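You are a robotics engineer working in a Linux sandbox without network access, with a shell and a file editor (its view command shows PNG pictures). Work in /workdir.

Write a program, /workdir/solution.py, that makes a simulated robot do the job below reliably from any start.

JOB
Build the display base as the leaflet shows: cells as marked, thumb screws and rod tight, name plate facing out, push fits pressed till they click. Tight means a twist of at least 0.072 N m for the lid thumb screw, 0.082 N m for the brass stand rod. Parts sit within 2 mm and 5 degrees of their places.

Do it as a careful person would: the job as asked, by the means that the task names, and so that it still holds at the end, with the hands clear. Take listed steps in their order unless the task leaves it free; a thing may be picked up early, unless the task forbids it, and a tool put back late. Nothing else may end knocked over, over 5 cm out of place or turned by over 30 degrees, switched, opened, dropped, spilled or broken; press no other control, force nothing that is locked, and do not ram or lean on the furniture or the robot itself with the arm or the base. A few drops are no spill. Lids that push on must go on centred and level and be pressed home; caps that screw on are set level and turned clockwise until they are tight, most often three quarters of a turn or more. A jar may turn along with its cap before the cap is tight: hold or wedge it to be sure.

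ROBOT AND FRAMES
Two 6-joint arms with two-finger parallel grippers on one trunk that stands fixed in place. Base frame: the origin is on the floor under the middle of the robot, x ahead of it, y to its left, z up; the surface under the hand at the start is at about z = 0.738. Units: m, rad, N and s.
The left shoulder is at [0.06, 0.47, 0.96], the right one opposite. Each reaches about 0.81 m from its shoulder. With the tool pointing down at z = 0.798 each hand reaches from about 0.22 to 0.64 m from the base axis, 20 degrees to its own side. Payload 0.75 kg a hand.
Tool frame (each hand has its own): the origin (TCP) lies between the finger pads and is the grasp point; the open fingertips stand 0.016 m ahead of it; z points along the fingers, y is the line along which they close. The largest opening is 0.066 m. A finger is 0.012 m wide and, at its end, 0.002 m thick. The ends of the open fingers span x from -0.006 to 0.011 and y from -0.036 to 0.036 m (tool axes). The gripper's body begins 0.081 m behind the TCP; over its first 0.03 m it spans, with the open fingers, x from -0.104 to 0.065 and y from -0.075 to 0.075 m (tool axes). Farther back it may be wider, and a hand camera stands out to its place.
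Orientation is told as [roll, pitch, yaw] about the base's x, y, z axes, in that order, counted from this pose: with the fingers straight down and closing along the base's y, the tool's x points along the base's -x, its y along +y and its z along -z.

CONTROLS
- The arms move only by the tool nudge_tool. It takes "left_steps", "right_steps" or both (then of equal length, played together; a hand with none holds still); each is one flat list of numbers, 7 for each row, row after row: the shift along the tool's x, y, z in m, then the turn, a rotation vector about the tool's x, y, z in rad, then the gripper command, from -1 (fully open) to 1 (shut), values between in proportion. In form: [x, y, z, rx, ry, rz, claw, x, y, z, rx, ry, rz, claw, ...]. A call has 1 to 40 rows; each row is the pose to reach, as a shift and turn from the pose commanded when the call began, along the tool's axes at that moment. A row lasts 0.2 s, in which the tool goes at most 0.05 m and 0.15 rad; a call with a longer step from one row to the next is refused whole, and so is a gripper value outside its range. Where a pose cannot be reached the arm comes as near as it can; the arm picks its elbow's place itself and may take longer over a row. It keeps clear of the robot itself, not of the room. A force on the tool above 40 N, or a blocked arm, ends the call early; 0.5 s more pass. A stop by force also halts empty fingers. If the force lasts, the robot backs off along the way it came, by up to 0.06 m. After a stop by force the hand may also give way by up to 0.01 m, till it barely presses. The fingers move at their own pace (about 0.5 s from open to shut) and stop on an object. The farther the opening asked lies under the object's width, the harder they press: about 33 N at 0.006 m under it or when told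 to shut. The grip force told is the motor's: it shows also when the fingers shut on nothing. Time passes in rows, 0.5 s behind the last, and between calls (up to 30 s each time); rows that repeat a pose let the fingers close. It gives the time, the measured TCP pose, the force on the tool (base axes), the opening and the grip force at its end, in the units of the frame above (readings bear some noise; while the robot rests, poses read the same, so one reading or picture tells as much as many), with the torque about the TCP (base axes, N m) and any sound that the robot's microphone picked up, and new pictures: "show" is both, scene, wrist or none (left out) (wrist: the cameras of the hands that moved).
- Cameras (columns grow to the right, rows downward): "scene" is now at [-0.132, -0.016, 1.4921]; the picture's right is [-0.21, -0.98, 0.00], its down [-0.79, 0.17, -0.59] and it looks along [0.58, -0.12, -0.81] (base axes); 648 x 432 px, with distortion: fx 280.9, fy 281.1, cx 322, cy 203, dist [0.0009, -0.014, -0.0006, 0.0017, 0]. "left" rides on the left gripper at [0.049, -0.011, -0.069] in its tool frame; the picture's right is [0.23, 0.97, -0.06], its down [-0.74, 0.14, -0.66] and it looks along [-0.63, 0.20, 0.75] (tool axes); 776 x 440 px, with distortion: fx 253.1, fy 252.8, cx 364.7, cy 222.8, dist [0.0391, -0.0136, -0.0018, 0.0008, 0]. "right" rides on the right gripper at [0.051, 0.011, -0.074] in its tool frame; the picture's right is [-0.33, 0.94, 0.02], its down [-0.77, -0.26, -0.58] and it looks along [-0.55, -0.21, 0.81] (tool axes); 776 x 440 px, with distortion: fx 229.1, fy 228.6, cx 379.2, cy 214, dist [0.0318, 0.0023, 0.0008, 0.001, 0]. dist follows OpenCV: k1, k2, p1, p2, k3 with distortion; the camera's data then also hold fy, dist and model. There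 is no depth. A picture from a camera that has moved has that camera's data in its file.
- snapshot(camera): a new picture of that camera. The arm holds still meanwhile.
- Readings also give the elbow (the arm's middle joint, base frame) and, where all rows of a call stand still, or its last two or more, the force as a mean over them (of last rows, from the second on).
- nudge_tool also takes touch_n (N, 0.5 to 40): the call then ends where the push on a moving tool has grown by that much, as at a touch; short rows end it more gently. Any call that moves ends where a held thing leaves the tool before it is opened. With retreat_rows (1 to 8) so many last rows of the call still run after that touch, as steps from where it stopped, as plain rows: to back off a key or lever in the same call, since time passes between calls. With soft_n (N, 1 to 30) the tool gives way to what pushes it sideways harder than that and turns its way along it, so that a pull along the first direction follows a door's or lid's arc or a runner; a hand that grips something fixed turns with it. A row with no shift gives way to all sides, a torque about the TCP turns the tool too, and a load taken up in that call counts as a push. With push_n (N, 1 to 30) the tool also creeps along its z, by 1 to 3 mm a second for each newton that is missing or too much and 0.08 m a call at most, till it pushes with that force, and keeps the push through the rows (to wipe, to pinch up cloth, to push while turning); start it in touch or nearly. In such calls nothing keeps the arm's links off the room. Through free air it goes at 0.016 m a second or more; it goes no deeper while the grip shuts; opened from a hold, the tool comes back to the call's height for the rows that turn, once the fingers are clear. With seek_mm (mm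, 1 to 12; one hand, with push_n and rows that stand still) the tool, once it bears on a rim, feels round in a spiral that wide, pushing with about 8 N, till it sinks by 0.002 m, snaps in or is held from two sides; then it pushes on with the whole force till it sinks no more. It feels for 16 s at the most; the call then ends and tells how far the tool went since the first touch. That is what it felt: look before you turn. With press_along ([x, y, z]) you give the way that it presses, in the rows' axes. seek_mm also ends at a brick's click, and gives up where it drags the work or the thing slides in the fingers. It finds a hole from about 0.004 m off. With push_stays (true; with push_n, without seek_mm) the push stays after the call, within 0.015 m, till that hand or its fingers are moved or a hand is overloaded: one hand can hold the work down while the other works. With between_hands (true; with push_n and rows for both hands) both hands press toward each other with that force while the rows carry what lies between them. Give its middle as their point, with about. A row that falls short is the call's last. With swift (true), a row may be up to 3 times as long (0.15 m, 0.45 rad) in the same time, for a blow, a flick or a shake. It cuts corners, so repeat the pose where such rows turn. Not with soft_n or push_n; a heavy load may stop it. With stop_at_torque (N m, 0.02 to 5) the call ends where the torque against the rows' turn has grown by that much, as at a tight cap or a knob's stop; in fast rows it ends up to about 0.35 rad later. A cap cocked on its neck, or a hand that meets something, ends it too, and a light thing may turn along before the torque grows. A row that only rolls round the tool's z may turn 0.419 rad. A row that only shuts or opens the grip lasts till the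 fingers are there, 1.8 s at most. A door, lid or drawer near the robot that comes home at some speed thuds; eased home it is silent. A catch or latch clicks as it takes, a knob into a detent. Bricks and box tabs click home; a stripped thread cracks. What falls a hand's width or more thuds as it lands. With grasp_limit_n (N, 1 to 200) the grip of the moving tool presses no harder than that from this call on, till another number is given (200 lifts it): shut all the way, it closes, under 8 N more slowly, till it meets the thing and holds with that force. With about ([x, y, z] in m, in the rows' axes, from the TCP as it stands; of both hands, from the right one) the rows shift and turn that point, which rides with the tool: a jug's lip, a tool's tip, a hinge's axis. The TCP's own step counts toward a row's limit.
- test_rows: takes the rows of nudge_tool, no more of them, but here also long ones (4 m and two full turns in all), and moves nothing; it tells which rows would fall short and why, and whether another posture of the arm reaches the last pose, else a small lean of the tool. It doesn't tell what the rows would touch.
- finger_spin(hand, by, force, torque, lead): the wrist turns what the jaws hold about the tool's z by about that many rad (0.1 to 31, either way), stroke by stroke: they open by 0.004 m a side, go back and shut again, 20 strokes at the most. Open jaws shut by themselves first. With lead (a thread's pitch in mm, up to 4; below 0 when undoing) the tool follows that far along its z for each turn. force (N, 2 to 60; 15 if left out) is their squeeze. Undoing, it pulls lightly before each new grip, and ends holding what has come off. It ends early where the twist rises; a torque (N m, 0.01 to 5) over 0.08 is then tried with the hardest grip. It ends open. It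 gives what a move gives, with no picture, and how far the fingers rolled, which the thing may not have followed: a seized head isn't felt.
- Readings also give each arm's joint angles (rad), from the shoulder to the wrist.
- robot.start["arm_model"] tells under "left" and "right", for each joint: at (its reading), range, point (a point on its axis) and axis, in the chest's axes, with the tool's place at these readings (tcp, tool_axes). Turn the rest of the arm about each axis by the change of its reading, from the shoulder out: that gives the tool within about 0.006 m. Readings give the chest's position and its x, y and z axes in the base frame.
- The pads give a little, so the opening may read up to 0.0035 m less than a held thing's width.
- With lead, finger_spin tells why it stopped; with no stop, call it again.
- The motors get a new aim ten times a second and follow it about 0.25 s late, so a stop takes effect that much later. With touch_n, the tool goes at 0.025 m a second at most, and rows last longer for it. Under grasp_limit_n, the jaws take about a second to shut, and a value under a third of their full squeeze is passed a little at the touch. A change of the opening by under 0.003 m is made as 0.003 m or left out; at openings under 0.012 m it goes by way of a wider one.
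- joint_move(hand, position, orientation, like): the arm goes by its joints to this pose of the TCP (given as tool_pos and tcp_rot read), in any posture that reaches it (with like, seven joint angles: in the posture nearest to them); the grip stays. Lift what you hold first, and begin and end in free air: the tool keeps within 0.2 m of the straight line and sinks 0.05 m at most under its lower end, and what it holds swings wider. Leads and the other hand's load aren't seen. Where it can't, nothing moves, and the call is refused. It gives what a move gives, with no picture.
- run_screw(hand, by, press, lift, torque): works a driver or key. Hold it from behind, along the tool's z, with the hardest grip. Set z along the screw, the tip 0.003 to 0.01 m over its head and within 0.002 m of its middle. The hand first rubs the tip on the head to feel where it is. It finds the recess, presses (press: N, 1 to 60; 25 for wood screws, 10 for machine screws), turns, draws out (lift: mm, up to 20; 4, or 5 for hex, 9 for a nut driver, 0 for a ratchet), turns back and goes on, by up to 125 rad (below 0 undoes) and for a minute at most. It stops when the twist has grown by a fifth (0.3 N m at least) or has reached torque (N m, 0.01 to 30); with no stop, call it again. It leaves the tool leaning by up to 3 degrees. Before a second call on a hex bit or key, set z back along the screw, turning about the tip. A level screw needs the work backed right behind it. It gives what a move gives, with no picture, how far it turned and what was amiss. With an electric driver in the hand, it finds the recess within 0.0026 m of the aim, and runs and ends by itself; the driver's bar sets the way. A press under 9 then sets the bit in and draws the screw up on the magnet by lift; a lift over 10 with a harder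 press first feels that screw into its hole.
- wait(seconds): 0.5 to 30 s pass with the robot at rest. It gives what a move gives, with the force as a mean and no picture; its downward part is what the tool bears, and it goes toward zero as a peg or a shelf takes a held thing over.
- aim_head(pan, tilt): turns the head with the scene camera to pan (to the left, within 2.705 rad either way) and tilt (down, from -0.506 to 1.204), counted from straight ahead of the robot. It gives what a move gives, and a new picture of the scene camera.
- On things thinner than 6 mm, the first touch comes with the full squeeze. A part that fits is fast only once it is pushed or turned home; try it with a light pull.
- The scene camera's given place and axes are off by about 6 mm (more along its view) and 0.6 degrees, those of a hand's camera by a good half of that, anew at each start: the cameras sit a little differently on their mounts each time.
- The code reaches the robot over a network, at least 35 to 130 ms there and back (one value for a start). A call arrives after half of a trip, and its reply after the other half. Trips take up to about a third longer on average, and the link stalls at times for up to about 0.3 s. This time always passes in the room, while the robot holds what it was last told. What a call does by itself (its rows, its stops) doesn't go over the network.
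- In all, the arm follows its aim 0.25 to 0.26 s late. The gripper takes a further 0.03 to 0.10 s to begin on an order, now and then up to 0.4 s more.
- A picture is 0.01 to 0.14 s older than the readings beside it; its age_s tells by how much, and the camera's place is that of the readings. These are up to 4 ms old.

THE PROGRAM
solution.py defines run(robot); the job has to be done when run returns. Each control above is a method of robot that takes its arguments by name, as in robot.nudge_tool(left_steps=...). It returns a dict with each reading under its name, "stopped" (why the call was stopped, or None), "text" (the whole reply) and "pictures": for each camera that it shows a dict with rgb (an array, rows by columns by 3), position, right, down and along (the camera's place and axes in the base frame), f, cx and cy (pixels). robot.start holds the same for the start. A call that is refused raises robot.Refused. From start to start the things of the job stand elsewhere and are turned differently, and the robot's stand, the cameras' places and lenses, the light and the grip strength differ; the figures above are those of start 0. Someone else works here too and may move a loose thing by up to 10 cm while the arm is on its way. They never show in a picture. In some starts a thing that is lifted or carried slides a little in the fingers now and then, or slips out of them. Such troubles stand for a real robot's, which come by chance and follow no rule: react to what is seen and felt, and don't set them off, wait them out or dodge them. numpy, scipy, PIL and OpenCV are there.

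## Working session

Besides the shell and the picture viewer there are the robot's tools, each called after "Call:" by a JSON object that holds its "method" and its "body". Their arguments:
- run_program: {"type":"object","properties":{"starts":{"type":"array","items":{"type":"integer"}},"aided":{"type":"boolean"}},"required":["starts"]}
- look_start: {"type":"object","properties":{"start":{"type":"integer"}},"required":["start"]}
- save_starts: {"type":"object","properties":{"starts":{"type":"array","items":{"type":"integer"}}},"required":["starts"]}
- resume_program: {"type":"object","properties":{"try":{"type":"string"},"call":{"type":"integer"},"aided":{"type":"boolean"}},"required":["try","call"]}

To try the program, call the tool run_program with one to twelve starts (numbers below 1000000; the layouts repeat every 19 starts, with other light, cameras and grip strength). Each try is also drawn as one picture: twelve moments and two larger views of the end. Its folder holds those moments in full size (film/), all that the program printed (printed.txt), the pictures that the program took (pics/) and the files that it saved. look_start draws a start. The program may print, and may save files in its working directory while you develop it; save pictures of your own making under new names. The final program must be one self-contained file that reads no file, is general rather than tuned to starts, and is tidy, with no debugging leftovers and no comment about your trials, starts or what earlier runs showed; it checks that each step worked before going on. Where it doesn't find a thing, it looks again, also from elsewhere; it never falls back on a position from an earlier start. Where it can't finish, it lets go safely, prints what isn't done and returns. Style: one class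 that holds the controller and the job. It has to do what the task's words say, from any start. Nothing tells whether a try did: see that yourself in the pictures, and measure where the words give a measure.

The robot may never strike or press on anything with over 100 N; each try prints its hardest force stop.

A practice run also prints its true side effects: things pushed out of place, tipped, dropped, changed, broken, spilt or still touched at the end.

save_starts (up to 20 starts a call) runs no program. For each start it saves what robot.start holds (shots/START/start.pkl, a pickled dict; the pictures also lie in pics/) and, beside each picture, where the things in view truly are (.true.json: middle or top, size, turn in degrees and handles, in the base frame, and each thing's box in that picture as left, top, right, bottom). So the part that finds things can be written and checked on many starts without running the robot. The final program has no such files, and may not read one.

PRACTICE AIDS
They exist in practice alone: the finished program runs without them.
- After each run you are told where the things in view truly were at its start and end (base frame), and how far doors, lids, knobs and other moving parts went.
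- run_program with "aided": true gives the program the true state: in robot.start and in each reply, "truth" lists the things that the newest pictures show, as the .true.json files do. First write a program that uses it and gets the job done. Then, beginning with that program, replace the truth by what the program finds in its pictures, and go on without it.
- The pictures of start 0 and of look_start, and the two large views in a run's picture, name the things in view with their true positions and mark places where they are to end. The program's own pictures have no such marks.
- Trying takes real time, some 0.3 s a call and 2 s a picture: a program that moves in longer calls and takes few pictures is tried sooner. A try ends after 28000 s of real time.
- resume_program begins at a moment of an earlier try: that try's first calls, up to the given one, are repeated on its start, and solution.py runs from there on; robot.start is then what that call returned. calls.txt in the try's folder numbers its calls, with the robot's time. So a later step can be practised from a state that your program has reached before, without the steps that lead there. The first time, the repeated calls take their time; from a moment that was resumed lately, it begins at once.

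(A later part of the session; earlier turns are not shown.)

```bash
cd /workdir && cat src/m_*.py src/n_*.py
```

```text
# ---------------------------------------------------------------- the controller

DROOP = np.array([0, 2.6, 2.3, 12, 5, 0]) / 1000
FRICTION = np.array([2.7, 3.4, 7, 2.5, 2.6, 3.6]) / 1000
LOAD_FRICTION = np.array([0, 1.45, 0, 2.7, 3.6, 0]) / 1000
OPENING = 0.066
STIFFNESS = np.array([130.0, 265, 227, 78, 44, 10])
PATIENCE = 8
TRUNK_EDGE = (0.18, 0.86)
PARK = {"left": (0.24, 0.44, 1.03), "right": (0.24, -0.52, 1.03)}
# What is learnt of an arm: its base (shift, turn), joint zeros, sag, camera mount (shift, turn) and the kit's scale.
ERROR_SIZES = np.r_[[12 * MM] * 3, 0.1 * DEG, 0.1 * DEG, 0.8 * DEG, np.array([1.5, 0.7, 0.7, 3, 2, 3]) * DEG,
                    0, 0.0005, 0.0015, 0.005, 0.005, 0, [5 * MM] * 3, [0.5 * DEG] * 3, 0.015]


class Setback(Exception):
    """A step did not work out."""


class Builder:
    """The controller and the job. All poses are in the frame of the kit unless they are named as read."""

    def __init__(self, robot):
        self.robot = robot
        self.arms = {hand: Record(hand=hand, claw=-1.0, load=None, errors=np.zeros(len(ERROR_SIZES)),
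                                  sizes=ERROR_SIZES.copy(), sightings=[], doubt=np.diag(ERROR_SIZES),
                                  fix=np.eye(4), trim=np.zeros((3, 6)), parked=False, astray=False) for hand in HANDS}
        self.steps, self.parts, self.furniture, self.in_work = copy.deepcopy(STEPS), [], [], None
        self.random = np.random.default_rng(0)
        self.take(robot.start)

    # ------------------------------------------------------------ readings

    def take(self, reply):
        for arm in self.arms.values():
            arm.read = read_pose(reply, arm.hand)
            arm.q = joints_for(arm.hand, arm.read)
            arm.width = reply[arm.hand + "_width"]
            arm.wrench = np.r_[reply[arm.hand + "_wrist_force"], reply[arm.hand + "_moment"]]
        return self.listen(reply)

    def listen(self, reply):
        """Notes which push fit has clicked home or come off again: that of the part in work, or else the one next to it."""
        work, heard = self.in_work, " ".join(re.findall(r"^heard.*", reply.get("text", ""), re.MULTILINE))
        for sound in re.findall("snap|click|pop", heard):
            parts = [part for part in self.parts
                     if part.kind in PRESSES and (part.step or part is work) and part.fast == (sound == "pop")]
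            gaps = [-1 if part is work else gap_between([(work.model, work.pose)], [(part.model, part.pose)], 1) for part in parts]
            if parts:
                parts[np.argmin(gaps)].fast = sound != "pop"
        return reply

    def base(self, errors):
        """The robot's base frame, as seen from the kit."""
        return stepped(np.eye(4), errors[:6]) @ inv(self.kit)

    def tool(self, arm, q=None, errors=None):
        """Where the tool truly is when the joints read q."""
        q, errors = arm.q if q is None else q, arm.errors if errors is None else errors
        return arm.fix @ self.base(errors) @ forward(arm.hand, q + errors[6:12] + errors[12:18] * weight_torques(q))

    def joints(self, arm, T):
        """The readings at which the tool truly is at T, or None where it can't get."""
        T = inv(arm.fix @ self.base(arm.errors)) @ T
        q = joints_for(arm.hand, T) - arm.errors[6:12]
        q = q - arm.errors[12:18] * weight_torques(q)
        q[5] = wrap(q[5])
        if T[0, 3] < 0.42 and (apply(forward(arm.hand, q), HAND_BODY.frame[::7])[:, ::2] < TRUNK_EDGE).all(1).any():
            return None
        return q if (q > JOINT_LOW).all() and (q < JOINT_HIGH).all() else None

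    def mount(self, arm, errors=None):
        """The hand camera's pose in the tool's frame."""
        return stepped(arm.mount, (arm.errors if errors is None else errors)[18:24])

    # ------------------------------------------------------------ moving

    def jump(self, arm, T):
        """Moves in free air to a pose as read; afterwards the commanded pose is known."""
        orientation = Rotation.from_matrix(T[:3, :3] @ POINTING_DOWN).as_euler("xyz")
        self.take(self.robot.joint_move(hand=arm.hand, position=T[:3, 3].tolist(), orientation=orientation.tolist()))
        arm.aim, arm.astray = joints_for(arm.hand, T), False

    def send(self, arm, aims, swift=False):
        """Commands joint angles one after the other, in as many rows and calls as it takes."""
        rows = [arm.aim]
        for aim in aims:
            step = step_between(forward(arm.hand, rows[-1]), forward(arm.hand, aim))
            count = int(max(norm(step[:3]) / 0.045, norm(step[3:]) / (0.42 if swift else 0.14))) + 1
            rows += list(np.linspace(rows[-1], aim, count + 1)[1:])
        for first in range(1, len(rows), 40):
            back = inv(forward(arm.hand, arm.aim))
            steps = [np.r_[step_between(np.eye(4), back @ forward(arm.hand, row)), arm.claw] for row in rows[first:first + 40]]
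            reply = self.take(self.robot.nudge_tool(**{arm.hand + "_steps": np.ravel(steps).tolist()}, swift=swift))
            arm.aim = rows[first:first + 40][-1]
            if reply["stopped"]:
                self.halted(self.arms.values(), f"the {arm.hand} arm was {reply['stopped']}")

    def halted(self, arms, reason):
        """After a move that was cut short the commanded poses are known only roughly."""
        for arm in arms:
            arm.aim, arm.astray = self.resting_aim(arm.q), True
        raise Setback(reason)

    def resting_aim(self, q, way=0):
        """The command that holds the joints at q, on the verge of moving in the given directions."""
        torques = weight_torques(q)
        return q - DROOP * torques + way * (FRICTION + LOAD_FRICTION * abs(torques))

    def follow(self, arm, path, free=True, swift=False):
        """Leads the joints along a path, the commands running ahead by the friction last felt in free air."""
        start, aims, joints = arm.q, [], np.arange(6)
        arm.trim *= np.exp(-abs(path[-1] - start) / 0.05)
        for before, q in zip([start, *path], path):
            moving = (abs(path[-1] - start) > 0.0003) | (abs(q - before) > 0.0003)
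            way = np.sign(q - before).astype(int) * moving
            aims.append(self.resting_aim(q, way) + arm.trim[way, joints])
        self.send(arm, aims + aims[-1:], swift)
        if free:
            miss = step_between(arm.read, forward(arm.hand, path[-1]))
            if norm(miss[:3]) > 0.012 or norm(miss[3:]) > 0.1:
                self.halted([arm], f"the {arm.hand} arm fell short")
            arm.trim[way, joints] += 0.7 * abs(way) * np.clip(path[-1] - arm.q, -0.008, 0.008)
            arm.trim[0] = arm.trim[way, joints]

    def bear(self, arm, path, forces, point=TIP, swift=False):
        """Leads the joints along a path while a point of the tool bears on the work with the given forces (N)."""
        if any(q is None for q in path):
            raise Setback(f"the {arm.hand} arm can't reach that far")
        aims, ways = [], np.sign(np.diff(path, axis=0, prepend=path[:1])) * (np.ptp(path, axis=0) > 0.001)
        for way, q, force in zip(ways, path, np.array(forces) @ self.base(arm.errors)[:3, :3]):
            T, jacobian = arm_frames(arm.hand, q + arm.errors[6:12])
            torques = np.r_[force, np.cross(T[:3, :3] @ point, force)] @ jacobian
            aims.append(self.resting_aim(q, way) + arm.trim[0] + torques / STIFFNESS)
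        self.send(arm, aims + aims[-1:], swift)

    def press(self, arm, forces):
        """Leans straight down on what the hand touches, with one force after the other (N)."""
        self.bear(arm, [arm.q] * len(forces), -np.outer(forces, UP))

    def eased(self, arm, corners, speed=0.04):
        """Rows along a line of joint angles, starting and ending gently; speed is in m a row."""
        corners = np.array(corners)
        lengths = [max(norm(step[:3]), 0.3 * norm(step[3:]), 1e-6)
                   for step in (arm_frames(arm.hand, (a + b) / 2)[1] @ (b - a) for a, b in zip(corners, corners[1:]))]
        marks = np.r_[0, np.cumsum(lengths)]
        left, rows = 0.0, []
        while left < marks[-1]:
            rows.append([np.interp(marks[-1] - left, marks, joint) for joint in corners.T])
            left += min(speed, 0.0015 + 0.7 * left, 0.004 + 0.5 * (marks[-1] - left))
        return list(np.array(rows[::-1]))

    def line(self, arm, A, B):
        """Joint angles along the straight way from one pose of the tool to another, or None."""
        step = step_between(A, B)
        count = int(max(norm(step[:3]) / 0.01, norm(step[3:]) / 0.1)) + 1
        path = [self.joints(arm, stepped(A, step * k / count)) for k in range(1, count + 1)]
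        if any(q is None for q in path) or abs(np.diff(path, axis=0)).max(initial=0) > 1:
            return None
        return path

    def slide(self, arm, T, speed=0.02, **options):
        """Moves the tool straight to a pose nearby."""
        path = self.line(arm, self.tool(arm), T)
        if path is None or abs(path[0] - arm.q).max() > 1:
            raise Setback(f"the {arm.hand} arm can't reach that far")
        self.follow(arm, self.eased(arm, [arm.q, *path], speed), **options)

    def settle(self, arm, T, point, tolerance, tries):
        """Brings a point of the tool over its place at T; small misses are left to the wrist, which sticks least."""
        lever = pose(p=point)
        for _ in range(tries):
            now = self.tool(arm) @ lever
            miss = step_between(now, T @ lever)
            if norm(miss[:3]) > 2.5 * MM or norm(miss[3:]) > 1.2 * DEG:
                self.slide(arm, T)
            elif norm(miss[:2]) > tolerance:
                slopes = np.array([step_between(now, self.tool(arm, arm.q + 0.001 * joint) @ lever) for joint in np.eye(6)[3:]])
                weights = np.array([1, 1, 0.1, 0.02, 0.02, 0.04])
                change = 0.001 * np.linalg.lstsq((slopes * weights).T, miss * weights, rcond=None)[0]
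                self.follow(arm, [arm.q + np.r_[0, 0, 0, change]])
            else:
                return

    # ------------------------------------------------------------ keeping clear

    def scenery(self, *without):
        """All that stands on the table, as (model, pose) pairs."""
        held = [arm.load for arm in self.arms.values()]
        return [(thing.model, thing.pose) for thing in (self.mat, self.box, *self.parts)
                if not any(thing is other for other in (*without, *held))]

    def clearance(self, arm, T, limit):
        """How near the hand and its load come to anything, with the tool at T."""
        movers = hand_at(T, arm.width)
        if arm.load:
            movers.append((arm.load.model, T @ arm.load.in_hand))
        return gap_between(movers, self.scenery() + self.furniture, limit)

    def raised(self, arm, T, height):
        """Joint angles along a way from T up to a height, drawn in toward the shoulder where the arm is too short."""
        rise = max(height - T[2, 3], 0)
        inward = unit((apply(self.base(arm.errors), SHOULDER[arm.hand]) - T[:3, 3]) * (1, 1, 0))
        for pull in (0, 0.2, 0.5, -0.4):
            path = self.line(arm, T, shifted(T, rise * (UP + pull * inward))) if rise else []
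            if path is not None:
                return path
        return None

    def travel(self, arm, T):
        """Takes the tool to a pose in free air, over whatever stands between; away from its ends the way needs more room."""
        if arm.astray and self.clearance(arm, self.tool(arm), 0.02) > 0.015:
            self.jump(arm, forward(arm.hand, self.resting_aim(arm.q)))
        if norm(self.tool(arm)[:3, 3] - T[:3, 3]) > 0.1:
            arm.fix = np.eye(4)
        goal, here = self.joints(arm, T), self.tool(arm)
        if goal is None:
            raise Setback(f"the {arm.hand} arm can't reach that far")
        enough = min(self.clearance(arm, end, 0.025) for end in (here, T)) - 2 * MM
        routes = []
        for height in (0, 0.09, 0.13, 0.17, 0.22, 0.27, 0.33):
            up, down = self.raised(arm, here, height), self.raised(arm, T, height)
            if up is None or down is None:
                continue
            up, down = [arm.q, *up], [*down[::-1], goal]
            across = np.linspace(up[-1], down[0], int(abs((up[-1] - down[0]) * (3, 3, 3, 1.5, 1.5, 0.7)).max() / 0.1) + 3)
            poses = np.array([self.tool(arm, q) for q in [*across, *up[::2], *down[::2]]])
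            gaps = np.array([self.clearance(arm, P, 0.025) for P in poses])
            away = np.minimum(*(norm((poses - end)[:, :3, 3]) for end in (here, T))) * (np.arange(len(poses)) < len(across))
            if gaps.min() >= min(enough, 6 * MM):
                routes.append(((gaps - np.minimum(enough + 0.3 * away, 0.023)).min(), [*up, *across[1:-1], *down]))
                if routes[-1][0] >= 0:
                    break
        if not routes:
            raise Setback(f"the {arm.hand} arm finds no free way")
        arm.parked = False
        self.follow(arm, self.eased(arm, max(routes, key=lambda route: route[0])[1]))

    def park(self, arm):
        if not arm.parked:
            self.travel(arm, inv(self.kit) @ pose(POINTING_DOWN, PARK[arm.hand]))
            arm.parked = True

    def call_up(self, arm):
        """Gives the table to one arm, or to none."""
        for other in self.arms.values():
            if other is not arm:
                self.park(other)
        return arm

    # ------------------------------------------------------------ looking

    def look(self, arm):
        """A new picture from a hand's camera, placed where the camera truly is."""
        view = make_view(self.listen(self.robot.snapshot(camera=arm.hand))["pictures"][arm.hand])
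        self.place_view(arm, view, arm.q, arm.width)
        return view

    def place_view(self, arm, view, q, width):
        view.arm, view.q, view.width, view.tool = arm, q, width, self.tool(arm, q)
        view.pose, view.cover = view.tool @ self.mount(arm), fingers_at(view.tool, width)

    def sighting_miss(self, arm, sighting, errors):
        """How far a camera pose that was measured lies from the one that the errors give."""
        camera, stretch = self.mount(arm, errors), 1.0
        if sighting.q is not None:
            camera = self.tool(arm, sighting.q, errors) @ camera
            stretch = arm.scale * (1 + errors[24]) / sighting.scale
        pivot = pose(p=stretch * sighting.pivot)
        return step_between(pivot, camera @ inv(pose(sighting.camera, stretch * sighting.camera[:3, 3])) @ pivot)

    def sighting_slopes(self, arm, sighting, steps):
        miss = self.sighting_miss(arm, sighting, arm.errors)
        return miss, np.array([100 * (self.sighting_miss(arm, sighting, arm.errors + step / 100) - miss) for step in steps.T]).T

    def calibrate(self, arm, view):
        """Learns from where a picture shows the fingers and the kit how the arm's readings err."""
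        known = [(self.box.model, self.box.pose), (self.mat.model, self.mat.pose)]
        ray = unit(view.tool[:3, 3] - view.pose[:3, 3])
        trials = ((None, moved_view(view, inv(view.tool)), fingers_at(np.eye(4), view.width), [], np.zeros(3)),
                  (view.q, view, known, self.scenery(self.box, self.mat), view.pose[:3, 3] - ray * view.pose[2, 3] / ray[2]))
        trials[0][1].cover = []
        for q, seen, things, others, pivot in trials:
            sighting = Record(q=q, camera=seen.pose, pivot=pivot, scale=self.scale)
            slopes = self.sighting_slopes(arm, sighting, arm.doubt)[1]
            doubt = np.linalg.cholesky(slopes @ slopes.T + spread(1, 0.3) ** 2)
            for rough in (1, 0.3):
                result = fit([moved_view(seen, sighting.camera @ inv(seen.pose))], things, others, pivot,
                             rough * doubt + (1 - rough) * spread(1.5, 0.5))
                sighting.camera = inv(result.move) @ sighting.camera
            good = result.share > 0.55 and result.count > 60
            if good:
                sighting.weights = np.linalg.inv(np.linalg.cholesky(result.covariance + spread(0.2, 0.06) ** 2))
                arm.sightings.append(sighting)
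        for _ in range(2):
            weight, pull = np.eye(len(arm.sizes)), arm.errors / (arm.sizes + 1e-12)
            for sighting in arm.sightings:
                miss, slopes = (sighting.weights @ a for a in self.sighting_slopes(arm, sighting, np.diag(arm.sizes)))
                trust = 1 / (1 + miss @ miss / 20) if hasattr(sighting, "used") else 1.0
                weight, pull, sighting.used = weight + trust * slopes.T @ slopes, pull + trust * slopes.T @ miss, True
            arm.errors = arm.errors - arm.sizes * np.linalg.solve(weight, pull)
        arm.doubt = arm.sizes[:, None] * np.linalg.cholesky(np.linalg.inv(weight))
        if arm.sizes[24]:
            self.set_scale(arm.scale * (1 + arm.errors[24]))
        return good

    def set_scale(self, scale):
        self.scale = scale
        self.mat = Record(kind="mat", model=solid(mat_shapes(), scale), pose=np.eye(4))
        self.box = Record(kind="box", model=solid(box_shapes(), scale), pose=np.eye(4))

    def vantage(self, arm, point, distance, lowest, earlier=(), way=-UP):
        """A pose of the tool from which its camera sees a point about that way, unlike the earlier postures given."""
        random, mount, options = self.random, self.mount(arm), []
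        sight = unit(mount[:3, :3] @ (0, -0.3, 1) * (1, 0.3, 1))
        for _ in range(500):
            R = turn(np.r_[random.normal(size=2) * 0.35, 0]) @ rz(random.uniform(0, 2 * math.pi)) @ POINTING_DOWN
            far = distance * random.uniform(1, 1.25)
            T = pose(R, point - R @ (mount[:3, 3] + far * sight))
            q = self.joints(arm, T)
            if q is not None and T[2, 3] > lowest and R[2, 2] < -0.7:
                novelty = min([norm((q - other) * (1, 1, 1, 2, 1, 0.7)) for other in earlier] + [1.3])
                cost = -5 * R @ sight @ way + 2 * far / distance - novelty + 0.1 * norm(q - arm.q) + 3 * max(0.7 - q[2], 0)
                options.append((cost, len(options), T))
        for _, _, T in sorted(options):
            if self.clearance(arm, T, 0.03) >= 0.025:
                return T
        return None

    def reach(self, arm, T):
        """Tries to take the open hand to a vantage point."""
        if T is None:
            return False
        try:
            self.open_to(arm, OPENING)
            self.travel(arm, T)
        except Setback as setback:
            self.say(setback)
            return False
        return True

    def survey(self):
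        """Finds the kit from the head, then looks it over with both hands, which also calibrates them."""
        for arm in self.arms.values():
            arm.mount = inv(arm.read) @ make_view(self.robot.start["pictures"][arm.hand]).pose
            self.jump(arm, pose(POINTING_DOWN, PARK[arm.hand]))
            arm.parked = True
        for pan, tilt in ((-0.1, 0.9), (0.2, 1.0), (-0.4, 0.8)):
            view = make_view(self.take(self.robot.aim_head(pan=pan, tilt=tilt))["pictures"]["scene"])
            self.kit, scale, share = find_kit(view)
            if share > 0.45:
                break
        else:
            raise Setback("the kit is not to be seen")
        self.set_scale(scale)
        self.furniture = find_leaflet(moved_view(view, inv(self.kit)))
        views = []
        for hand, side in (("right", 1), ("left", -1)):
            arm = self.call_up(self.arms[hand])
            arm.scale = self.scale
            arm.sizes[24] *= not views
            postures, good = [], 0
            for x, y in SURVEY_SPOTS:
                T = self.vantage(arm, np.array([side * x, y, 0]) * MM, 0.26, 0.2 if good else 0.23, postures)
                if self.reach(arm, T):
                    postures.append(arm.q)
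                    views.append(self.look(arm))
                    good += self.calibrate(arm, views[-1])
            if good < 3:
                raise Setback(f"the {hand} hand's camera does not make out the kit")
            arm.scale, arm.sizes[24], arm.errors[24] = self.scale, 0, 0
        for view in views:
            self.place_view(view.arm, view, view.q, view.width)
        return views

    def search(self, views, last=None):
        """Adds the missing parts that the views show to those that are known; less proof will do where one was last."""
        for view in views:
            expect(view, self.scenery() + self.furniture)
        for kind in MAIN_COLOURS:
            wanted = COUNTS[kind] - sum(part.kind == kind for part in self.parts)
            model = solid(PART_SHAPES[kind], self.scale)
            for find in find_parts(views, kind, model, self.scenery() + self.furniture, wanted)[:wanted] if wanted else []:
                expected = last is not None and norm((apply(find.pose, model.middle) - last)[:2]) < 0.03
                if find.score > (0.65 if kind == "plate" else 0.7 if expected else 0.78):
                    self.parts.append(Record(kind=kind, model=model, pose=find.pose, step=None, fast=False, relays=0,
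                                             twists=[], read=kind != "plate"))
                    for view in views:
                        expect_too(view, model, find.pose)

    def look_round(self, arm, points, distance, way=-UP, lowest=0.0):
        """Pictures of some points, each in another posture."""
        views, lowest = [], max(lowest, 0.5 * distance * way[2] ** 2)
        for point in points:
            T = self.vantage(self.call_up(arm), point, distance, lowest, [view.q for view in views], way)
            if self.reach(arm, T):
                views.append(self.observe(arm, needs_box=False))
        return views

    def read_marks(self, views):
        """Turns each cell's place so that its copper end lies on the orange mark in its bay."""
        for step in self.steps[:COUNTS["cell"]]:
            ends = apply(self.goal(step), np.array([(6.6, 0, 18), (6.6, 0, -18)]) * self.scale * MM)
            redness = [at_pixels(view.log, project(view, ends)) @ (1, 0, -1) for view in views
                       if in_sight(view, ends, project(view, ends)).all()]
            if sum(np.sign(plus - minus) for plus, minus in redness) < 0:
                step.place = step.place @ pose(rx(math.pi))

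    def lettering(self, view, plate, side):
        """How dark the marks are on the lower and on the upper half of one of the plate's faces."""
        x, z = np.meshgrid(np.arange(-26, 26.1, 0.5), np.r_[6:11, 14:19])
        points = apply(plate.pose, np.stack([x, np.full_like(x, 1.5 * side), z], -1) * plate.model.unit)
        yellow = between_pixels(view.log, project(view, points))[..., :2].mean(-1)
        return np.median((ndimage.grey_closing(yellow, (1, 15)) - yellow)[:, 8:-8], 1).reshape(2, -1).mean(1)

    def read_plate(self, plate):
        """Looks at the plate's faces and turns its pose so that the name is on its -y side and upright."""
        middle, readings = apply(plate.pose, plate.model.middle), []
        for out in (plate.pose[:3, 1], -plate.pose[:3, 1]):
            for view in self.look_round(self.nearest_arm(middle), [middle], 0.14, -unit(out + UP)) if out[2] > -0.5 else []:
                self.recognise(view, plate)
                facing = unit(view.pose[:3, 3] - apply(plate.pose, plate.model.middle)) @ plate.pose[:3, 1]
                lower, upper = self.lettering(view, plate, np.sign(facing))
                if abs(facing) > 0.3:
                    readings.append(Record(marks=max(lower, upper), back=-np.sign(facing) * plate.pose[:3, 1],
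                                           top=np.sign(upper - lower) * plate.pose[:3, 2]))
        if not readings:
            raise Setback("no camera gets to see the plate's face")
        best = max(readings, key=lambda reading: reading.marks)
        if best.marks < 0.025:
            if any(reading.back @ best.back < 0 for reading in readings):
                raise Setback("the plate shows no name")
            best = Record(back=-best.back, top=UP + plate.pose[:3, 2] / 2)
        side, upright = plate.pose[:3, 1] @ best.back, plate.pose[:3, 2] @ best.top
        flip = rz(math.pi * (side < 0)) @ ry(math.pi * (upright < 0))
        plate.pose, plate.read = plate.pose @ pose(flip, plate.model.middle) @ pose(p=-plate.model.middle), True

    def forget(self, part):
        self.parts = [other for other in self.parts if other is not part]

    def observe(self, arm, needs_box=True):
        """A new picture, which also tells where the mat and the box have slid and how high the hand truly is."""
        view = self.look(arm)
        self.track(view, [self.mat], [self.box, *self.parts], spread((2, 2, 0.6), (0.2, 0.2, 0.4)), 100)
        away = norm(view.tool[:2, 3] - self.box.pose[:2, 3])
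        if away < 0.22 and not (arm.load and arm.load.kind == "lid"):
            built = [self.box, *(part for part in self.parts if part.step)]
            doubt = spread((4, 4, 1.2), (0.4, 0.4, 2))
            at_rod = away < 0.04 and any(thing.kind == "rod" for thing in built)
            result = self.track(view, built, [], doubt, 40 if at_rod else 200 if away < 0.1 else 300)
            if result.share < 0.6 and result.count > 200 and self.find_again(view, built):
                result = self.track(view, built, [], doubt, 200)
            if needs_box and result.share < 0.45 and result.count > 300:
                raise Setback("the box is not where it was")
        return view

    def find_again(self, view, group):
        """Searches a picture widely for the box and all that is built into it."""
        pivot, finds = pose(p=self.box.pose[:3, 3]), []
        for step in self.random.normal(size=(30, 6)) @ spread((25, 25, 0), (0, 0, 9)) * np.linspace(0.5, 2, 30)[:, None]:
            move = stepped(pivot, step) @ inv(pivot)
            result = fit([view], [(thing.model, move @ thing.pose) for thing in group], self.scenery(*group) + self.held(view),
                         apply(move, pivot[:3, 3]), spread((12, 12, 0), (0, 0, 6)))
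            finds.append(Record(share=result.share * (result.count > 200), move=result.move @ move))
        best = max(finds, key=lambda find: find.share)
        for thing in group if best.share > 0.65 else ():
            thing.pose = best.move @ thing.pose
        return best.share > 0.65

    def held(self, view):
        load = view.arm.load
        return [(load.model, view.tool @ load.in_hand)] if load else []

    def track(self, view, group, riders, doubt, fewest):
        """Follows things that slide on their base; what else the picture shows to be amiss is put down to the arm."""
        arm, pivot = view.arm, view.tool[:3, 3] * (1, 1, 0) + 0.02 * UP
        result = self.match([view], group, pivot, doubt, self.held(view))
        if result.share >= 0.6 and result.count >= fewest:
            step = step_between(pose(p=pivot), result.move @ pose(p=pivot))
            slid = stepped(pose(p=pivot), step * (1, 1, 0, 0, 0, 1)) @ pose(p=-pivot)
            for thing in (*group, *riders):
                thing.pose = slid @ thing.pose
            arm.fix = slid @ inv(result.move) @ arm.fix
            self.place_view(arm, view, view.q, view.width)
        return result

    def match(self, views, group, pivot, doubt, others=(), turns=(), swell=0.0):
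        """The best fit for things that move as one: close to where they were, more widely, and after some turns."""
        others = [*self.scenery(*group), *others]

        def fitted(move, rough, search=True):
            things = [(thing.model, move @ thing.pose) for thing in group]
            result = fit(views, things, others, apply(move, pivot), rough * doubt, 2 if len(turns) else 3, search, swell)
            result.move = result.move @ move
            return result

        trials = [(0, fitted(np.eye(4), 0.3)), (0.03, fitted(np.eye(4), 1))]
        trials += [(0.03, fitted(pose(turn(vector), pivot) @ pose(p=-pivot), 0.7)) for vector in turns]
        if len(turns):
            trials = [(handicap, fitted(result.move, 0.5, False)) for handicap, result in trials]
        return fitted(max(trials, key=lambda trial: trial[1].closeness - trial[0])[1].move, 0.3, False)

    def refit(self, views, thing, doubt, pivot=None, turns=()):
        """Where pictures show a thing near its known pose, and the share of its edges that they show there."""
        pivot = apply(thing.pose, thing.model.middle if pivot is None else pivot)
        result = self.match(views, [thing], pivot, doubt, (), turns, swell_of(thing.model))
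        return result.move @ thing.pose, result.share
```

```bash
cd /workdir && cat solution.py && cat dev/devrun.py && cat dev/ed.py
```

```text
import sys; sys.path.insert(0,'/workdir/dev')
from devrun import *
def run(robot):
    b=Dev(Proxy(robot));rng=np.random.default_rng(START)
    def f():
        lid,step=b.steps;b.steps=[lid];b.build();b.steps=[lid,step]
        for k in range(3):
            if time.time()-T0>2600: break
            p=[p for p in b.parts if p.kind=='plate'][0];p.step=None;p.fast=False;p.relays=0
            try:
                arm=b.fetch(step)
                for _ in range(200):
                    spot=np.array([rng.uniform(.2,.26),-.137,0]) if k==0 else np.array([rng.uniform(-.1,.1),rng.uniform(-.115,-.095),0])
                    yaw=rng.normal()*.2+math.pi*rng.integers(2) if k==0 else rng.uniform(-3,3)
                    S=b.mat.pose@pose(rz(yaw),spot*b.scale/.96);P=shifted(S@pose(rx((-1)**(START+k)*25*DEG)),4*MM*UP);T=P@inv(p.in_hand)
                    if b.line(arm,T,shifted(T,.05*UP)) and gap_between([(p.model,shifted(P,6*MM*UP))],b.scenery(),.01)>.006 and b.room(T,.016,b.scenery())>2*MM: break
                b.travel(arm,shifted(T,.04*UP));b.slide(arm,T,.005,free=False);p.plan.release=.016;b.release(arm);p.pose=S;p.read=False
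                b.L('TOPPLED',k,(-1)**(START+k))
            except Setback as e: b.say(e);b.recover(False)
            n=b.robot.n;b.build();print('round',k,'calls',b.robot.n-n,'undone',len(b.undone()),b.tr([p for p in b.parts if p.kind=='plate'][0]) if not b.undone() else '')
            if b.undone(): break
        b.withdraw()
    go(b,f,patience=4,skip=('cell','board','flasher','screw','lamp','cap','rod','mount'))
from hooks import *
m=module(os.path.abspath('built.py'));globals().update({k:v for k,v in vars(m).items() if k[0]!='_'})
U=np.array([1e3,1e3,1e3,57.3,57.3,57.3]);np.set_printoptions(precision=1)
sys.path.insert(0,'/workdir');from mont import mont
CROPS=[];T0=time.time()
def slim(views): return [Record(**{**{k:x for k,x in vars(v).items() if k not in('grid','depth','stuff','marks')},'rgb':v.rgb.round().astype(np.uint8),'log':None,'arm':v.arm.hand}) for v in views]
def crop(v,c,half,things=(),others=(),size=300,gamma=1,label=''):
    u=project(v,c);h=half*v.f[0]/apply(inv(v.pose),c)[2];k=size/(2*h);R=-np.eye(2)
    A=np.c_[k*R,size/2-k*R@u]
    im=cv2.warpAffine(v.rgb[...,::-1].astype(np.float32),A,(size,size),flags=cv2.INTER_CUBIC)
    im=(255*(im.clip(0,255)/255)**gamma).astype(np.uint8)
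    for th,col in zip((things,others),((0,255,0),(255,255,0))):
      if th:
        for p in visible_edges(v,th,others if th is things else things,max(1.2,8/k)).pixel@A[:,:2].T+A[:,2]: cv2.circle(im,tuple(int(round(x*8)) for x in p),4,col,-1,cv2.LINE_AA,3)
    cv2.putText(im,label,(3,13),0,.45,(0,255,255),1)
    return im
def dump(im,name):
    os.makedirs('crops',exist_ok=True);cv2.imwrite(f'crops/{len(CROPS):03d}_{name}.jpg',im);CROPS.append(name)
NAME={'lid':'base lid','plate':'name plate','cell':'battery cell','board':'dimmer board','flasher':'flasher module','screw':'lid thumb screw','cap':'dimmer cap','lamp':'uplight lamp','rod':'brass stand rod','mount':'hull mount'}
class Dev(Builder):
    def L(s,*a): log(f'[{s.robot.n}]',*[round(float(x),2) if isinstance(x,float) else x for x in a])
    def twist(s,arm,*a):
        r=super().twist(arm,*a);p=s.in_work;s.L('NOTE',float((p.pose-s.goal(p.step))[2,3]*1e3),'%.3f'%r,'tip z %.1f'%(apply(s.tool(arm),TIP)[2]*1e3),s.tr(p));return r
    def recognise(s,view,part):
        P=part.pose;M=pose(p=part.model.middle);super().recognise(view,part);d=step_between(P@M,part.pose@M)*U
        if norm(d[:3])>3: s.L('MOVED',part.kind,d)
    def tr(s,part):
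        T=[t for t in getattr(s.robot,'seen',[]) if 'centre' in t];box=[t for t in T if t['name']=='display base box'];T=[t for t in T if t['name']==NAME[part.kind]]
        if not(T and box): return ''
        box=box[0];t=min(T,key=lambda t:norm(np.array(t['centre'])-apply(s.kit@part.pose,part.model.middle)));K=pose(rz(box['yaw']*DEG),(*box['centre'][:2],box['foot_top_z'][0]))
        return f"TRUE {apply(inv(K),t['centre'])*1e3} yaw {t['yaw']} tilt {t['tilt']} box {box['centre'][:2]} {box['yaw']}"
    def st(s,n,arm):
        p=arm.load
        if p and p.plan.final: s.L('>>',n,step_between(s.goal(p.plan.step)@p.plan.twin,s.tool(arm)@p.in_hand)*U,'w %.1f'%(arm.width*1e3),'F',arm.wrench[:3],'FAST'*p.fast)
        else: s.L('>>',n,apply(s.tool(arm),TIP)*1e3,'w %.1f'%(arm.width*1e3),'F',arm.wrench[:3])
    def follow(s,arm,path,**kw):
        q0=arm.q
        try: super().follow(arm,path,**kw)
        finally:
            with open('joints.pkl','ab') as f: pickle.dump(dict(n=s.robot.n,hand=arm.hand,q0=q0,before=[q0,*path][-2],goal=path[-1],q=arm.q,aim=arm.aim,rows=len(path),free=kw.get('free',True),astray=arm.astray,load=arm.load and arm.load.kind,wrench=arm.wrench),f)
            s.L('follow',arm.hand[0],len(path),'to',s.tool(arm)[:3,3]*1e3,'miss',step_between(s.tool(arm,path[-1]),s.tool(arm))*U,'F',arm.wrench[:3])
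    def bear(s,arm,path,forces,*a,**kw):
        try: super().bear(arm,path,forces,*a,**kw)
        finally: s.st(sys._getframe(1).f_code.co_name+' %.0f'%-np.array(forces)[-1][2],arm)
    def lower(s,arm,*a): s.st('above',arm);super().lower(arm,*a);s.st('lowered',arm)
    def grip(s,arm,w): super().grip(arm,w);s.L('grip %.1f -> %.1f'%(w*1e3,arm.width*1e3),s.robot.last[arm.hand+'_grip_force'])
    def pick(s,part,plan):
        s.L('PICK',part.kind,plan.arm.hand,'cost',float(plan.cost),plan.final,plan.grasp.point*1e3,float(plan.depth*1e3),'tilt',[round(math.asin(s.grasp_pose(plan.grasp,S,0)[2,0])/DEG) for S in (plan.start,plan.end)],'at',part.pose[:3,3]*1e3);r=super().pick(part,plan);r or s.L('REPLAN');return r
    def insert(s,arm): save(s);super().insert(arm)
    def seated(s,views,part):
        r=super().seated(views,part);G=s.goal(part.step);s.L('SEATED',r,step_between(G,part.pose)[:3]*1e3,'tilt %.1f'%(math.acos(min(1,G[:3,2]@part.pose[:3,2]))/DEG),s.tr(part));return r
    def say(s,e): s.L('SETBACK',e,'<'.join(f.name for f in traceback.extract_tb(e.__traceback__)[::-1] if 'built' in f.filename))
    def poke(s,part): s.L('POKE',part.kind);return super().poke(part)
    def swing(s,part):
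        save(s);a,arc=super().swing(part);s.L('SWING',a.hand,len(arc)*5,'tilt',round(math.asin(arc[0][2,0])/DEG),'z',round(arc[0][2,3]*1e3));return a,arc
    def place(s,step):
        s.L('=====',[x is step for x in s.steps].index(True),step.kind,'t %.0f'%(time.time()-T0),'sim %.0f'%s.robot.last['clock']);save(s);super().place(step)
    def search(s,views,*a):
        if not views: return
        n=len(s.parts);pickle.dump(slim(views),open(f'views_{s.robot.n}.pkl','wb'));save(s,f's{s.robot.n}');super().search(views,*a);s.L('SEARCH',len(views),[(p.kind,*(apply(p.pose,p.model.middle)*1e3).round().astype(int).tolist()) for p in s.parts[n:]])
    def look(s,arm):
        v=super().look(arm);os.makedirs('v',exist_ok=True);cv2.imwrite(f'v/{s.robot.n:04d}.jpg',v.rgb[...,::-1].round().astype(np.uint8),[1,97,cv2.IMWRITE_JPEG_SAMPLING_FACTOR,cv2.IMWRITE_JPEG_SAMPLING_FACTOR_444])
        pickle.dump(dict(view={**vars(v),'rgb':None,'log':None,'valid':np.packbits(v.valid),'arm':arm.hand,'cover':None},scale=s.scale,things=[(t.kind,v.tool@t.in_hand if t is arm.load else t.pose,t is arm.load,bool(getattr(t,'step',0))) for t in (s.mat,s.box,*s.parts)]),open(f'v/{s.robot.n:04d}.pkl','wb'));return v
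    def calibrate(s,arm,view):
        A=s.tool(arm);g=super().calibrate(arm,view);s.L('calib',g,step_between(A,s.tool(arm))*U,'scale %.4f'%s.scale);return g
    def refit(s,views,thing,*a):
        T,share=super().refit(views,thing,*a);M=pose(p=thing.model.middle);d=step_between(thing.pose@M,T@M);held=thing is views[0].arm.load
        if held: R=views[0].tool[:3,:3].T;d=np.r_[R@d[:3],R@d[3:]]
        s.L('held' if held else 'fit',thing.kind,'%.2f'%share,s._res.count,d*U,'crop',len(CROPS))
        dump(crop(views[0],(T@M)[:3,3],max(.028,.6*norm(thing.model.high-thing.model.low)),[(thing.model,T)],s.scenery(thing),340,.8,f'{len(CROPS)} [{s.robot.n}] {thing.kind} {share:.2f}'),thing.kind)
        return T,share
    def track(s,view,group,*a):
        P=group[0].pose;A=view.tool;r=super().track(view,group,*a);s.L('observe',group[0].kind,'%.2f'%r.share,r.count,(step_between(P,group[0].pose)*U)[[0,1,5]],(step_between(A,view.tool)*U)[2:5]);return r
    def find_again(s,*a): P=s.box.pose;r=super().find_again(*a);s.L('AGAIN',r,(step_between(P,s.box.pose)*U)[[0,1,5]]);return r
    def entered(s,arm):
        r=super().entered(arm);p=arm.load;s.L('ENTERED',r,step_between(s.goal(p.plan.step)@p.plan.twin,s.tool(arm)@p.in_hand)*U,s.tr(p));return r
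    def match(s,*a): s._res=super().match(*a);return s._res
    def listen(s,reply):
        x=[l for l in reply.get('text','').splitlines() if l[:5] not in ('left_','left ','right','chest','clock','head ','taken','stops') and 'pic' not in l.lower()]
        if x and hasattr(s,'kit'): s.L('TEXT',' | '.join(x)[:300])
        return super().listen(reply)
    def read_marks(s,views):
        super().read_marks(views);s.L('MARKS',[round(x.place[0,2]) for x in s.steps[:3]])
    def lettering(s,*a):
        r=super().lettering(*a);s.L('LETTERS',a[-1],'%.3f %.3f'%tuple(r));return r
    def send(s,arm,*a,**k):
        try: super().send(arm,*a,**k)
        finally:
            with open('sends.pkl','ab') as f: pickle.dump(dict(n=s.robot.n,hand=arm.hand,q=arm.q,aim=arm.aim,wrench=arm.wrench,astray=arm.astray,by=[sys._getframe(i).f_code.co_name for i in (1,3)]),f)
    def read_plate(s,plate): super().read_plate(plate);s.L('PLATE text faces',-plate.pose[:3,1],'up',plate.pose[:3,2])
    def route(s,part,goal):
        t=time.process_time();r=super().route(part,goal)
        if not r or time.process_time()-t>5: s.L('ROUTE',part.kind,bool(r),'cpu %.0f'%(time.process_time()-t))
        if not r: save(s,f'r{s.robot.n}')
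        return r
def resume(robot,run,n):
    global T0;T0=time.time()
    b=restore(Dev,robot,f'/workdir/runs/{run}/state_{n}.pkl',int(str(n).lstrip('rs')))
    bp,mp=b.box.pose,b.mat.pose;b.set_scale(b.scale);b.box.pose,b.mat.pose=bp,mp
    for old in b.steps:
        new=min((x for x in STEPS if x.kind==old.kind),key=lambda x:norm(x.place[:2,3]-old.place[:2,3]));old.place=new.place
    for p in b.parts: p.model=solid(PART_SHAPES[p.kind],b.scale);p.relays=getattr(p,"relays",0);p.twists=getattr(p,"twists",[])
    return b
START=int(os.getcwd().split('start')[-1]) if 'start' in os.getcwd() else 0
def go(b,f=None,skip=(),patience=3,limit=5400):
    m.PATIENCE=patience;failed=[]
    try:
        if not b.parts: b.take_stock()
        b.steps=[x for x in b.steps if x.kind not in skip]
        if f: f()
        while not f and b.undone() and time.time()-T0<limit:
            try: b.build()
            except Exception: log(traceback.format_exc()[-900:]);failed.append('CRASH')
            if b.undone():
                x,p=b.undone()[0];failed.append(x.kind);b.L('GIVE UP',x.kind);b.free_hands()
                if p: p.fast=True
                else: b.steps=[y for y in b.steps if y is not x and y.support!=x.kind and not (x.kind=='lid' and y.kind in('cap','mount'))]
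        if not f: b.withdraw()
    except Exception: log(traceback.format_exc()[-900:]);failed.append('CRASH')
    save(b);print('calls',b.robot.n,'real %.0f'%(time.time()-T0),'wall %.0f'%b.robot.wall,'cpu %.0f'%time.process_time(),'failed',failed,'undone',[x.kind for x,_ in b.undone()],'setbacks',open('log.txt').read().count('SETBACK'))
def sub(f,a,b):
    import glob;f,=glob.glob('/workdir/src/'+f+'*.py') if len(f)<3 else [f]
    t=open(f).read();assert t.count(a)==1,(f,a,t.count(a));open(f,'w').write(t.replace(a,b))
def between(f,a,b,new):
    """replaces from the start of a up to the start of b"""
    import glob;f,=glob.glob('/workdir/src/'+f+'*.py') if len(f)<3 else [f]
    t=open(f).read();assert t.count(a)==1,(f,a,t.count(a));i=t.index(a);j=t.index(b,i+1) if b else len(t);open(f,'w').write(t[:i]+new+t[j:])
```

```bash
cd /workdir && ls runs | tail -12 && for r in runs/042_*; do echo == $r; grep -E "TOPPLED|PICK plate|ENTERED|SEATED|SETBACK|REPLAN" $r/log.txt | cut -c1-230; done
```

```text
040_start65
040_start67
041_start100
041_start83
042_start21
042_start22
042_start25
042_start31
042_start34
042_start46
042_start47
042_start83
== runs/042_start21
[75] ENTERED True [ 0.7  0.1  0.6 -0.1 -0.5  0.2] TRUE [ 0.  0. 36.] yaw -88.0 tilt 0 box [0.434, -0.056] -88.0
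[79] SEATED True [ 0.2 -0.1  0.5] tilt 0.4 TRUE [ 0.  0. 36.] yaw -88.0 tilt 0 box [0.434, -0.056] -88.0
[83] PICK plate right cost 0.06 True [ 0.  0. 17.] 6.5 tilt [1, 0] at [ 237.  -139.2    0.1]
[98] TOPPLED 0 -1
[102] PICK plate right cost 4.96 True [ 0.   0.  11.3] -4.5 tilt [-27, 60] at [ 256.9 -121.7   -1.6]
[141] ENTERED True [-3.   1.2  2.  -1.8  3.2 -1.2] TRUE [-37.3 -37.7  49. ] yaw -88.0 tilt 5 box [0.434, -0.056] -88.0
[148] SEATED True [-1.6 -0.   1.1] tilt 1.7 TRUE [-37.3 -36.7  47. ] yaw -89.0 tilt 8 box [0.434, -0.056] -88.0
[148] PICK plate right cost 0.02 True [ 0.  0. 17.] 6.5 tilt [0, 0] at [-33.7 -38.5  32. ]
[160] TOPPLED 1 1
[164] PICK plate right cost 6.41 False [-13.2   0.   11.3] -2.5 tilt [-15, -15] at [ 102.5 -102.8    0.9]
[186] PICK plate right cost 6.01 False [ 0.   0.  11.3] -4.5 tilt [-45, 45] at [-132.5 -120.1    1.9]
[217] ENTERED True [-0.5  1.4 -1.1  0.9  1.1 -0.1] TRUE [ 228.1 -115.    12. ] yaw -89.0 tilt 4 box [0.434, -0.056] -88.0
[223] PICK plate right cost 0.18 True [ 0.  0. 17.] 6.5 tilt [-1, 0] at [ 229.9 -111.    -0.9]
[250] ENTERED True [-1.1  0.4 -0.2  0.7  0.6  0.3] TRUE [-36.3 -37.8  44. ] yaw -88.0 tilt 1 box [0.436, -0.056] -88.0
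[257] SEATED True [-0.4  0.  -0.2] tilt 1.1 TRUE [-36.3 -37.8  43. ] yaw -88.0 tilt 0 box [0.436, -0.056] -88.0
[257] PICK plate right cost 0.02 True [ 0.  0. 17.] 6.5 tilt [0, 0] at [-34.3 -37.2  32. ]
[271] TOPPLED 2 -1
[275] PICK plate right cost 2.36 False [-24.5   0.   17. ] 0.0 tilt [-3, 0] at [ 43.6 -95.6  -9.7]
[282] SETBACK the fingers missed the plate pick<fetch<place<build
== runs/042_start22
[64] ENTERED True [ 0.   0.2  0.8  0.  -0.1  0.2] TRUE [-0.  0. 36.] yaw -89.0 tilt 0 box [0.44, -0.171] -89.0
[68] SEATED True [ 0.1 -0.1  0.4] tilt 0.3 TRUE [-0.  0. 36.] yaw -89.0 tilt 0 box [0.44, -0.171] -89.0
[72] PICK plate right cost 0.19 True [ 0.   0.  17.1] 6.5 tilt [-7, -7] at [ 232.7 -124.7   -0.5]
[87] TOPPLED 0 1
[89] SETBACK the plate is not where it was recognise<read_plate<fetch<place<build
== runs/042_start25
[62] ENTERED False [-0.7  1.9  1.9  2.8  0.   0.3] TRUE [ 0.  1. 37.] yaw -89.0 tilt 3 box [0.456, -0.187] -90.0
[84] ENTERED True [-0.7  0.  -0.3  0.3 -0.2  0.4] TRUE [ 1.  0. 35.] yaw -89.0 tilt 0 box [0.456, -0.187] -90.0
[88] SEATED True [ 0.1 -0.1  0.6] tilt 0.1 TRUE [ 1.  0. 35.] yaw -89.0 tilt 0 box [0.456, -0.187] -90.0
[92] PICK plate right cost 0.23 True [ 0.   0.  16.7] 4.0 tilt [-1, 0] at [ 226.4 -125.2   -0.3]
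[105] TOPPLED 0 -1
[107] SETBACK the plate is not where it was recognise<read_plate<fetch<place<build
== runs/042_start31
[66] ENTERED True [-0.4  0.2  1.4 -0.  -0.3 -0.3] TRUE [ 0.  0. 38.] yaw -93.0 tilt 0 box [0.468, -0.091] -93.0
[70] SEATED True [ 0.1 -0.1  0.5] tilt 0.2 TRUE [ 0.  0. 36.] yaw -93.0 tilt 0 box [0.468, -0.091] -93.0
[74] PICK plate right cost 0.06 True [ 0.   0.  17.2] 6.5 tilt [0, 0] at [232.8 -98.7   0.5]
[83] SETBACK the right arm can't reach that far travel
[83] ENTERED False [269.6 -63.   11.2  -0.6   3.9 170.6] TRUE [234.5 -99.9  56. ] yaw 77.0 tilt 2 box [0.468, -0.091] -93.0
[99] ENTERED True [ 0.1  1.3 -1.8  0.1  0.1 -0.2] TRUE [ 235.3 -113.8   11. ] yaw -93.0 tilt 0 box [0.468, -0.091] -93.0
== runs/042_start34
[64] ENTERED True [ 0.   0.5  0.9 -0.3 -0.3 -0. ] TRUE [-0.1  1.  35. ] yaw -95.0 tilt 0 box [0.522, -0.02] -95.0
[68] SEATED True [ 0.2 -0.1  0.2] tilt 0.3 TRUE [-0.1  1.  35. ] yaw -95.0 tilt 0 box [0.522, -0.02] -95.0
[72] PICK plate right cost 0.71 True [ 0.   0.  16.7] 4.0 tilt [23, 22] at [ 226.5 -121.9    0.4]
[85] TOPPLED 0 1
[90] PICK plate right cost 5.34 False [ 0.   0.  11.1] -4.5 tilt [-36, 52] at [ 227.8 -123.6    1.1]
[123] ENTERED True [-0.4 -2.6 -1.7 -6.1  1.1  0.3] TRUE [ 227.5 -110.6   11. ] yaw 85.0 tilt 3 box [0.523, -0.02] -95.0
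[129] PICK plate right cost 0.77 True [ 0.   0.  16.7] 4.0 tilt [23, 22] at [ 227.1 -113.    -1. ]
[154] ENTERED True [ 0.3 -1.1 -1.8 -0.2 -0.1  0.4] TRUE [-32.9 -37.   42. ] yaw -94.0 tilt 0 box [0.522, -0.02] -95.0
[161] SEATED True [ 0.4 -0.  -1.1] tilt 0.4 TRUE [-32.9 -37.   42. ] yaw -94.0 tilt 0 box [0.522, -0.02] -95.0
[161] PICK plate left cost 0.52 True [-13.    0.   16.7] 4.0 tilt [-15, -15] at [-34.  -37.1  31.6]
[175] TOPPLED 1 -1
[180] PICK plate right cost 4.13 True [ 0.   0.  11.1] -4.5 tilt [35, -52] at [ 59.1 -86.    0.4]
[216] ENTERED False [-4.9 -0.8  7.5  2.2  0.3 -0.1] TRUE [-38.5 -41.5  50. ] yaw -92.0 tilt 12 box [0.522, -0.02] -95.0
[241] ENTERED True [-2.2 -5.3 -1.9  0.1 -0.1 -0.1] TRUE [-34.9 -48.2  46. ] yaw -92.0 tilt 52 box [0.522, -0.02] -95.0
[248] SEATED False [ 0.   0.1 -0.6] tilt 1.1 TRUE [-34.4 -77.3   1. ] yaw -94.0 tilt 90 box [0.522, -0.02] -95.0
[248] SETBACK the plate does not sit in its place place<build
[255] SEATED False [-0.1  0.  -5.9] tilt 15.2 TRUE [-34.4 -77.3   1. ] yaw -94.0 tilt 90 box [0.522, -0.02] -95.0
== runs/042_start46
[71] ENTERED True [-0.7  0.8  1.4 -0.6 -0.4 -0.2] TRUE [ 0.  1. 35.] yaw -89.0 tilt 0 box [0.441, -0.178] -89.0
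[75] SEATED True [ 0.  -0.1  0.3] tilt 0.4 TRUE [ 0.  1. 35.] yaw -89.0 tilt 0 box [0.441, -0.178] -89.0
[79] PICK plate right cost 0.12 True [ 0.   0.  16.8] 6.5 tilt [0, 0] at [ 217.5 -123.     0.1]
[94] TOPPLED 0 1
[98] PICK plate right cost 8.57 False [ 0.   0.  11.2] -2.5 tilt [7, 8] at [ 236.  -141.5    1.5]
[118] PICK plate right cost 5.37 True [ 0.   0.  11.2] -4.5 tilt [45, -45] at [-130.9 -118.1    1.6]
[128] SETBACK the right arm can't reach that far travel<insert<place<build
[128] ENTERED False [-94.5 -78.4  14.   67.8  69.6  69.3] TRUE [-119.  -114.9   46. ] yaw 2.0 tilt 90 box [0.441, -0.178] -89.0
== runs/042_start47
[77] ENTERED True [-0.6 -0.   0.5  0.  -0.3 -0.2] TRUE [ 1. -0. 35.] yaw -89.0 tilt 0 box [0.406, -0.028] -89.0
[81] SEATED True [ 0.1 -0.   0.2] tilt 0.3 TRUE [ 1. -0. 35.] yaw -89.0 tilt 0 box [0.406, -0.028] -89.0
[85] PICK plate right cost 0.04 True [ 0.   0.  16.7] 6.5 tilt [0, 0] at [ 228.  -111.8    0.4]
[97] TOPPLED 0 -1
[101] PICK plate right cost 2.45 False [24.1  0.  16.7] 0.0 tilt [1, 0] at [ 233.9 -122.5   -5.7]
[103] REPLAN
[105] PICK plate right cost 8.33 False [ 0.   0.  11.1] -2.5 tilt [-15, -15] at [ 235.1 -133.6    0.2]
[126] PICK plate left cost 3.88 True [ 0.   0.  11.1] -2.5 tilt [-45, 45] at [ -23.3 -120.7    5.7]
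[153] ENTERED True [ 0.7  0.1 -2.4 -4.  -0.8 -0.2] TRUE [-33.3 -35.9  43. ] yaw -88.0 tilt 2 box [0.408, -0.026] -88.0
[160] SEATED False [ 0.3 -0.1 -0.4] tilt 4.6 TRUE [-33.3 -36.9  43. ] yaw -88.0 tilt 4 box [0.408, -0.026] -88.0
[160] SETBACK the plate does not sit in its place place<build
[167] SEATED False [ 0.1 -0.  -1. ] tilt 4.1 TRUE [-33.3 -36.9  43. ] yaw -88.0 tilt 4 box [0.408, -0.026] -88.0
== runs/042_start83
[77] ENTERED True [-0.3  1.4  0.4 -0.3 -0.6 -0.2] TRUE [ 0. -0. 38.] yaw -89.0 tilt 0 box [0.492, -0.067] -89.0
[81] SEATED True [ 0.2 -0.   0.3] tilt 0.3 TRUE [ 0. -0. 38.] yaw -89.0 tilt 0 box [0.492, -0.067] -89.0
[85] PICK plate right cost 0.14 True [ 0.   0.  17.6] 6.5 tilt [-7, -7] at [ 254.6 -139.3    0.4]
[87] REPLAN
[91] PICK plate right cost 0.16 True [ 0.   0.  17.6] 6.5 tilt [-7, -7] at [ 254.9 -137.1   -0.2]
[105] TOPPLED 0 -1
[109] PICK plate right cost 4.93 True [ 0.   0.  11.8] -4.5 tilt [-33, 60] at [ 224.1 -150.1    0.6]
[133] ENTERED True [-0.6  0.3 -1.6 -4.6  0.4 -0.1] TRUE [-36.7 -38.4  46. ] yaw -89.0 tilt 3 box [0.492, -0.067] -89.0
[140] SEATED True [-0.2  0.  -0.5] tilt 0.2 TRUE [-37.7 -38.3  45. ] yaw -89.0 tilt 0 box [0.492, -0.067] -89.0
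[140] PICK plate right cost 0.11 True [ 0.   0.  17.6] 6.5 tilt [-7, -7] at [-36.8 -37.9  33.3]
[152] TOPPLED 1 1
[154] SETBACK the plate is not where it was recognise<read_plate<fetch<place<build
```

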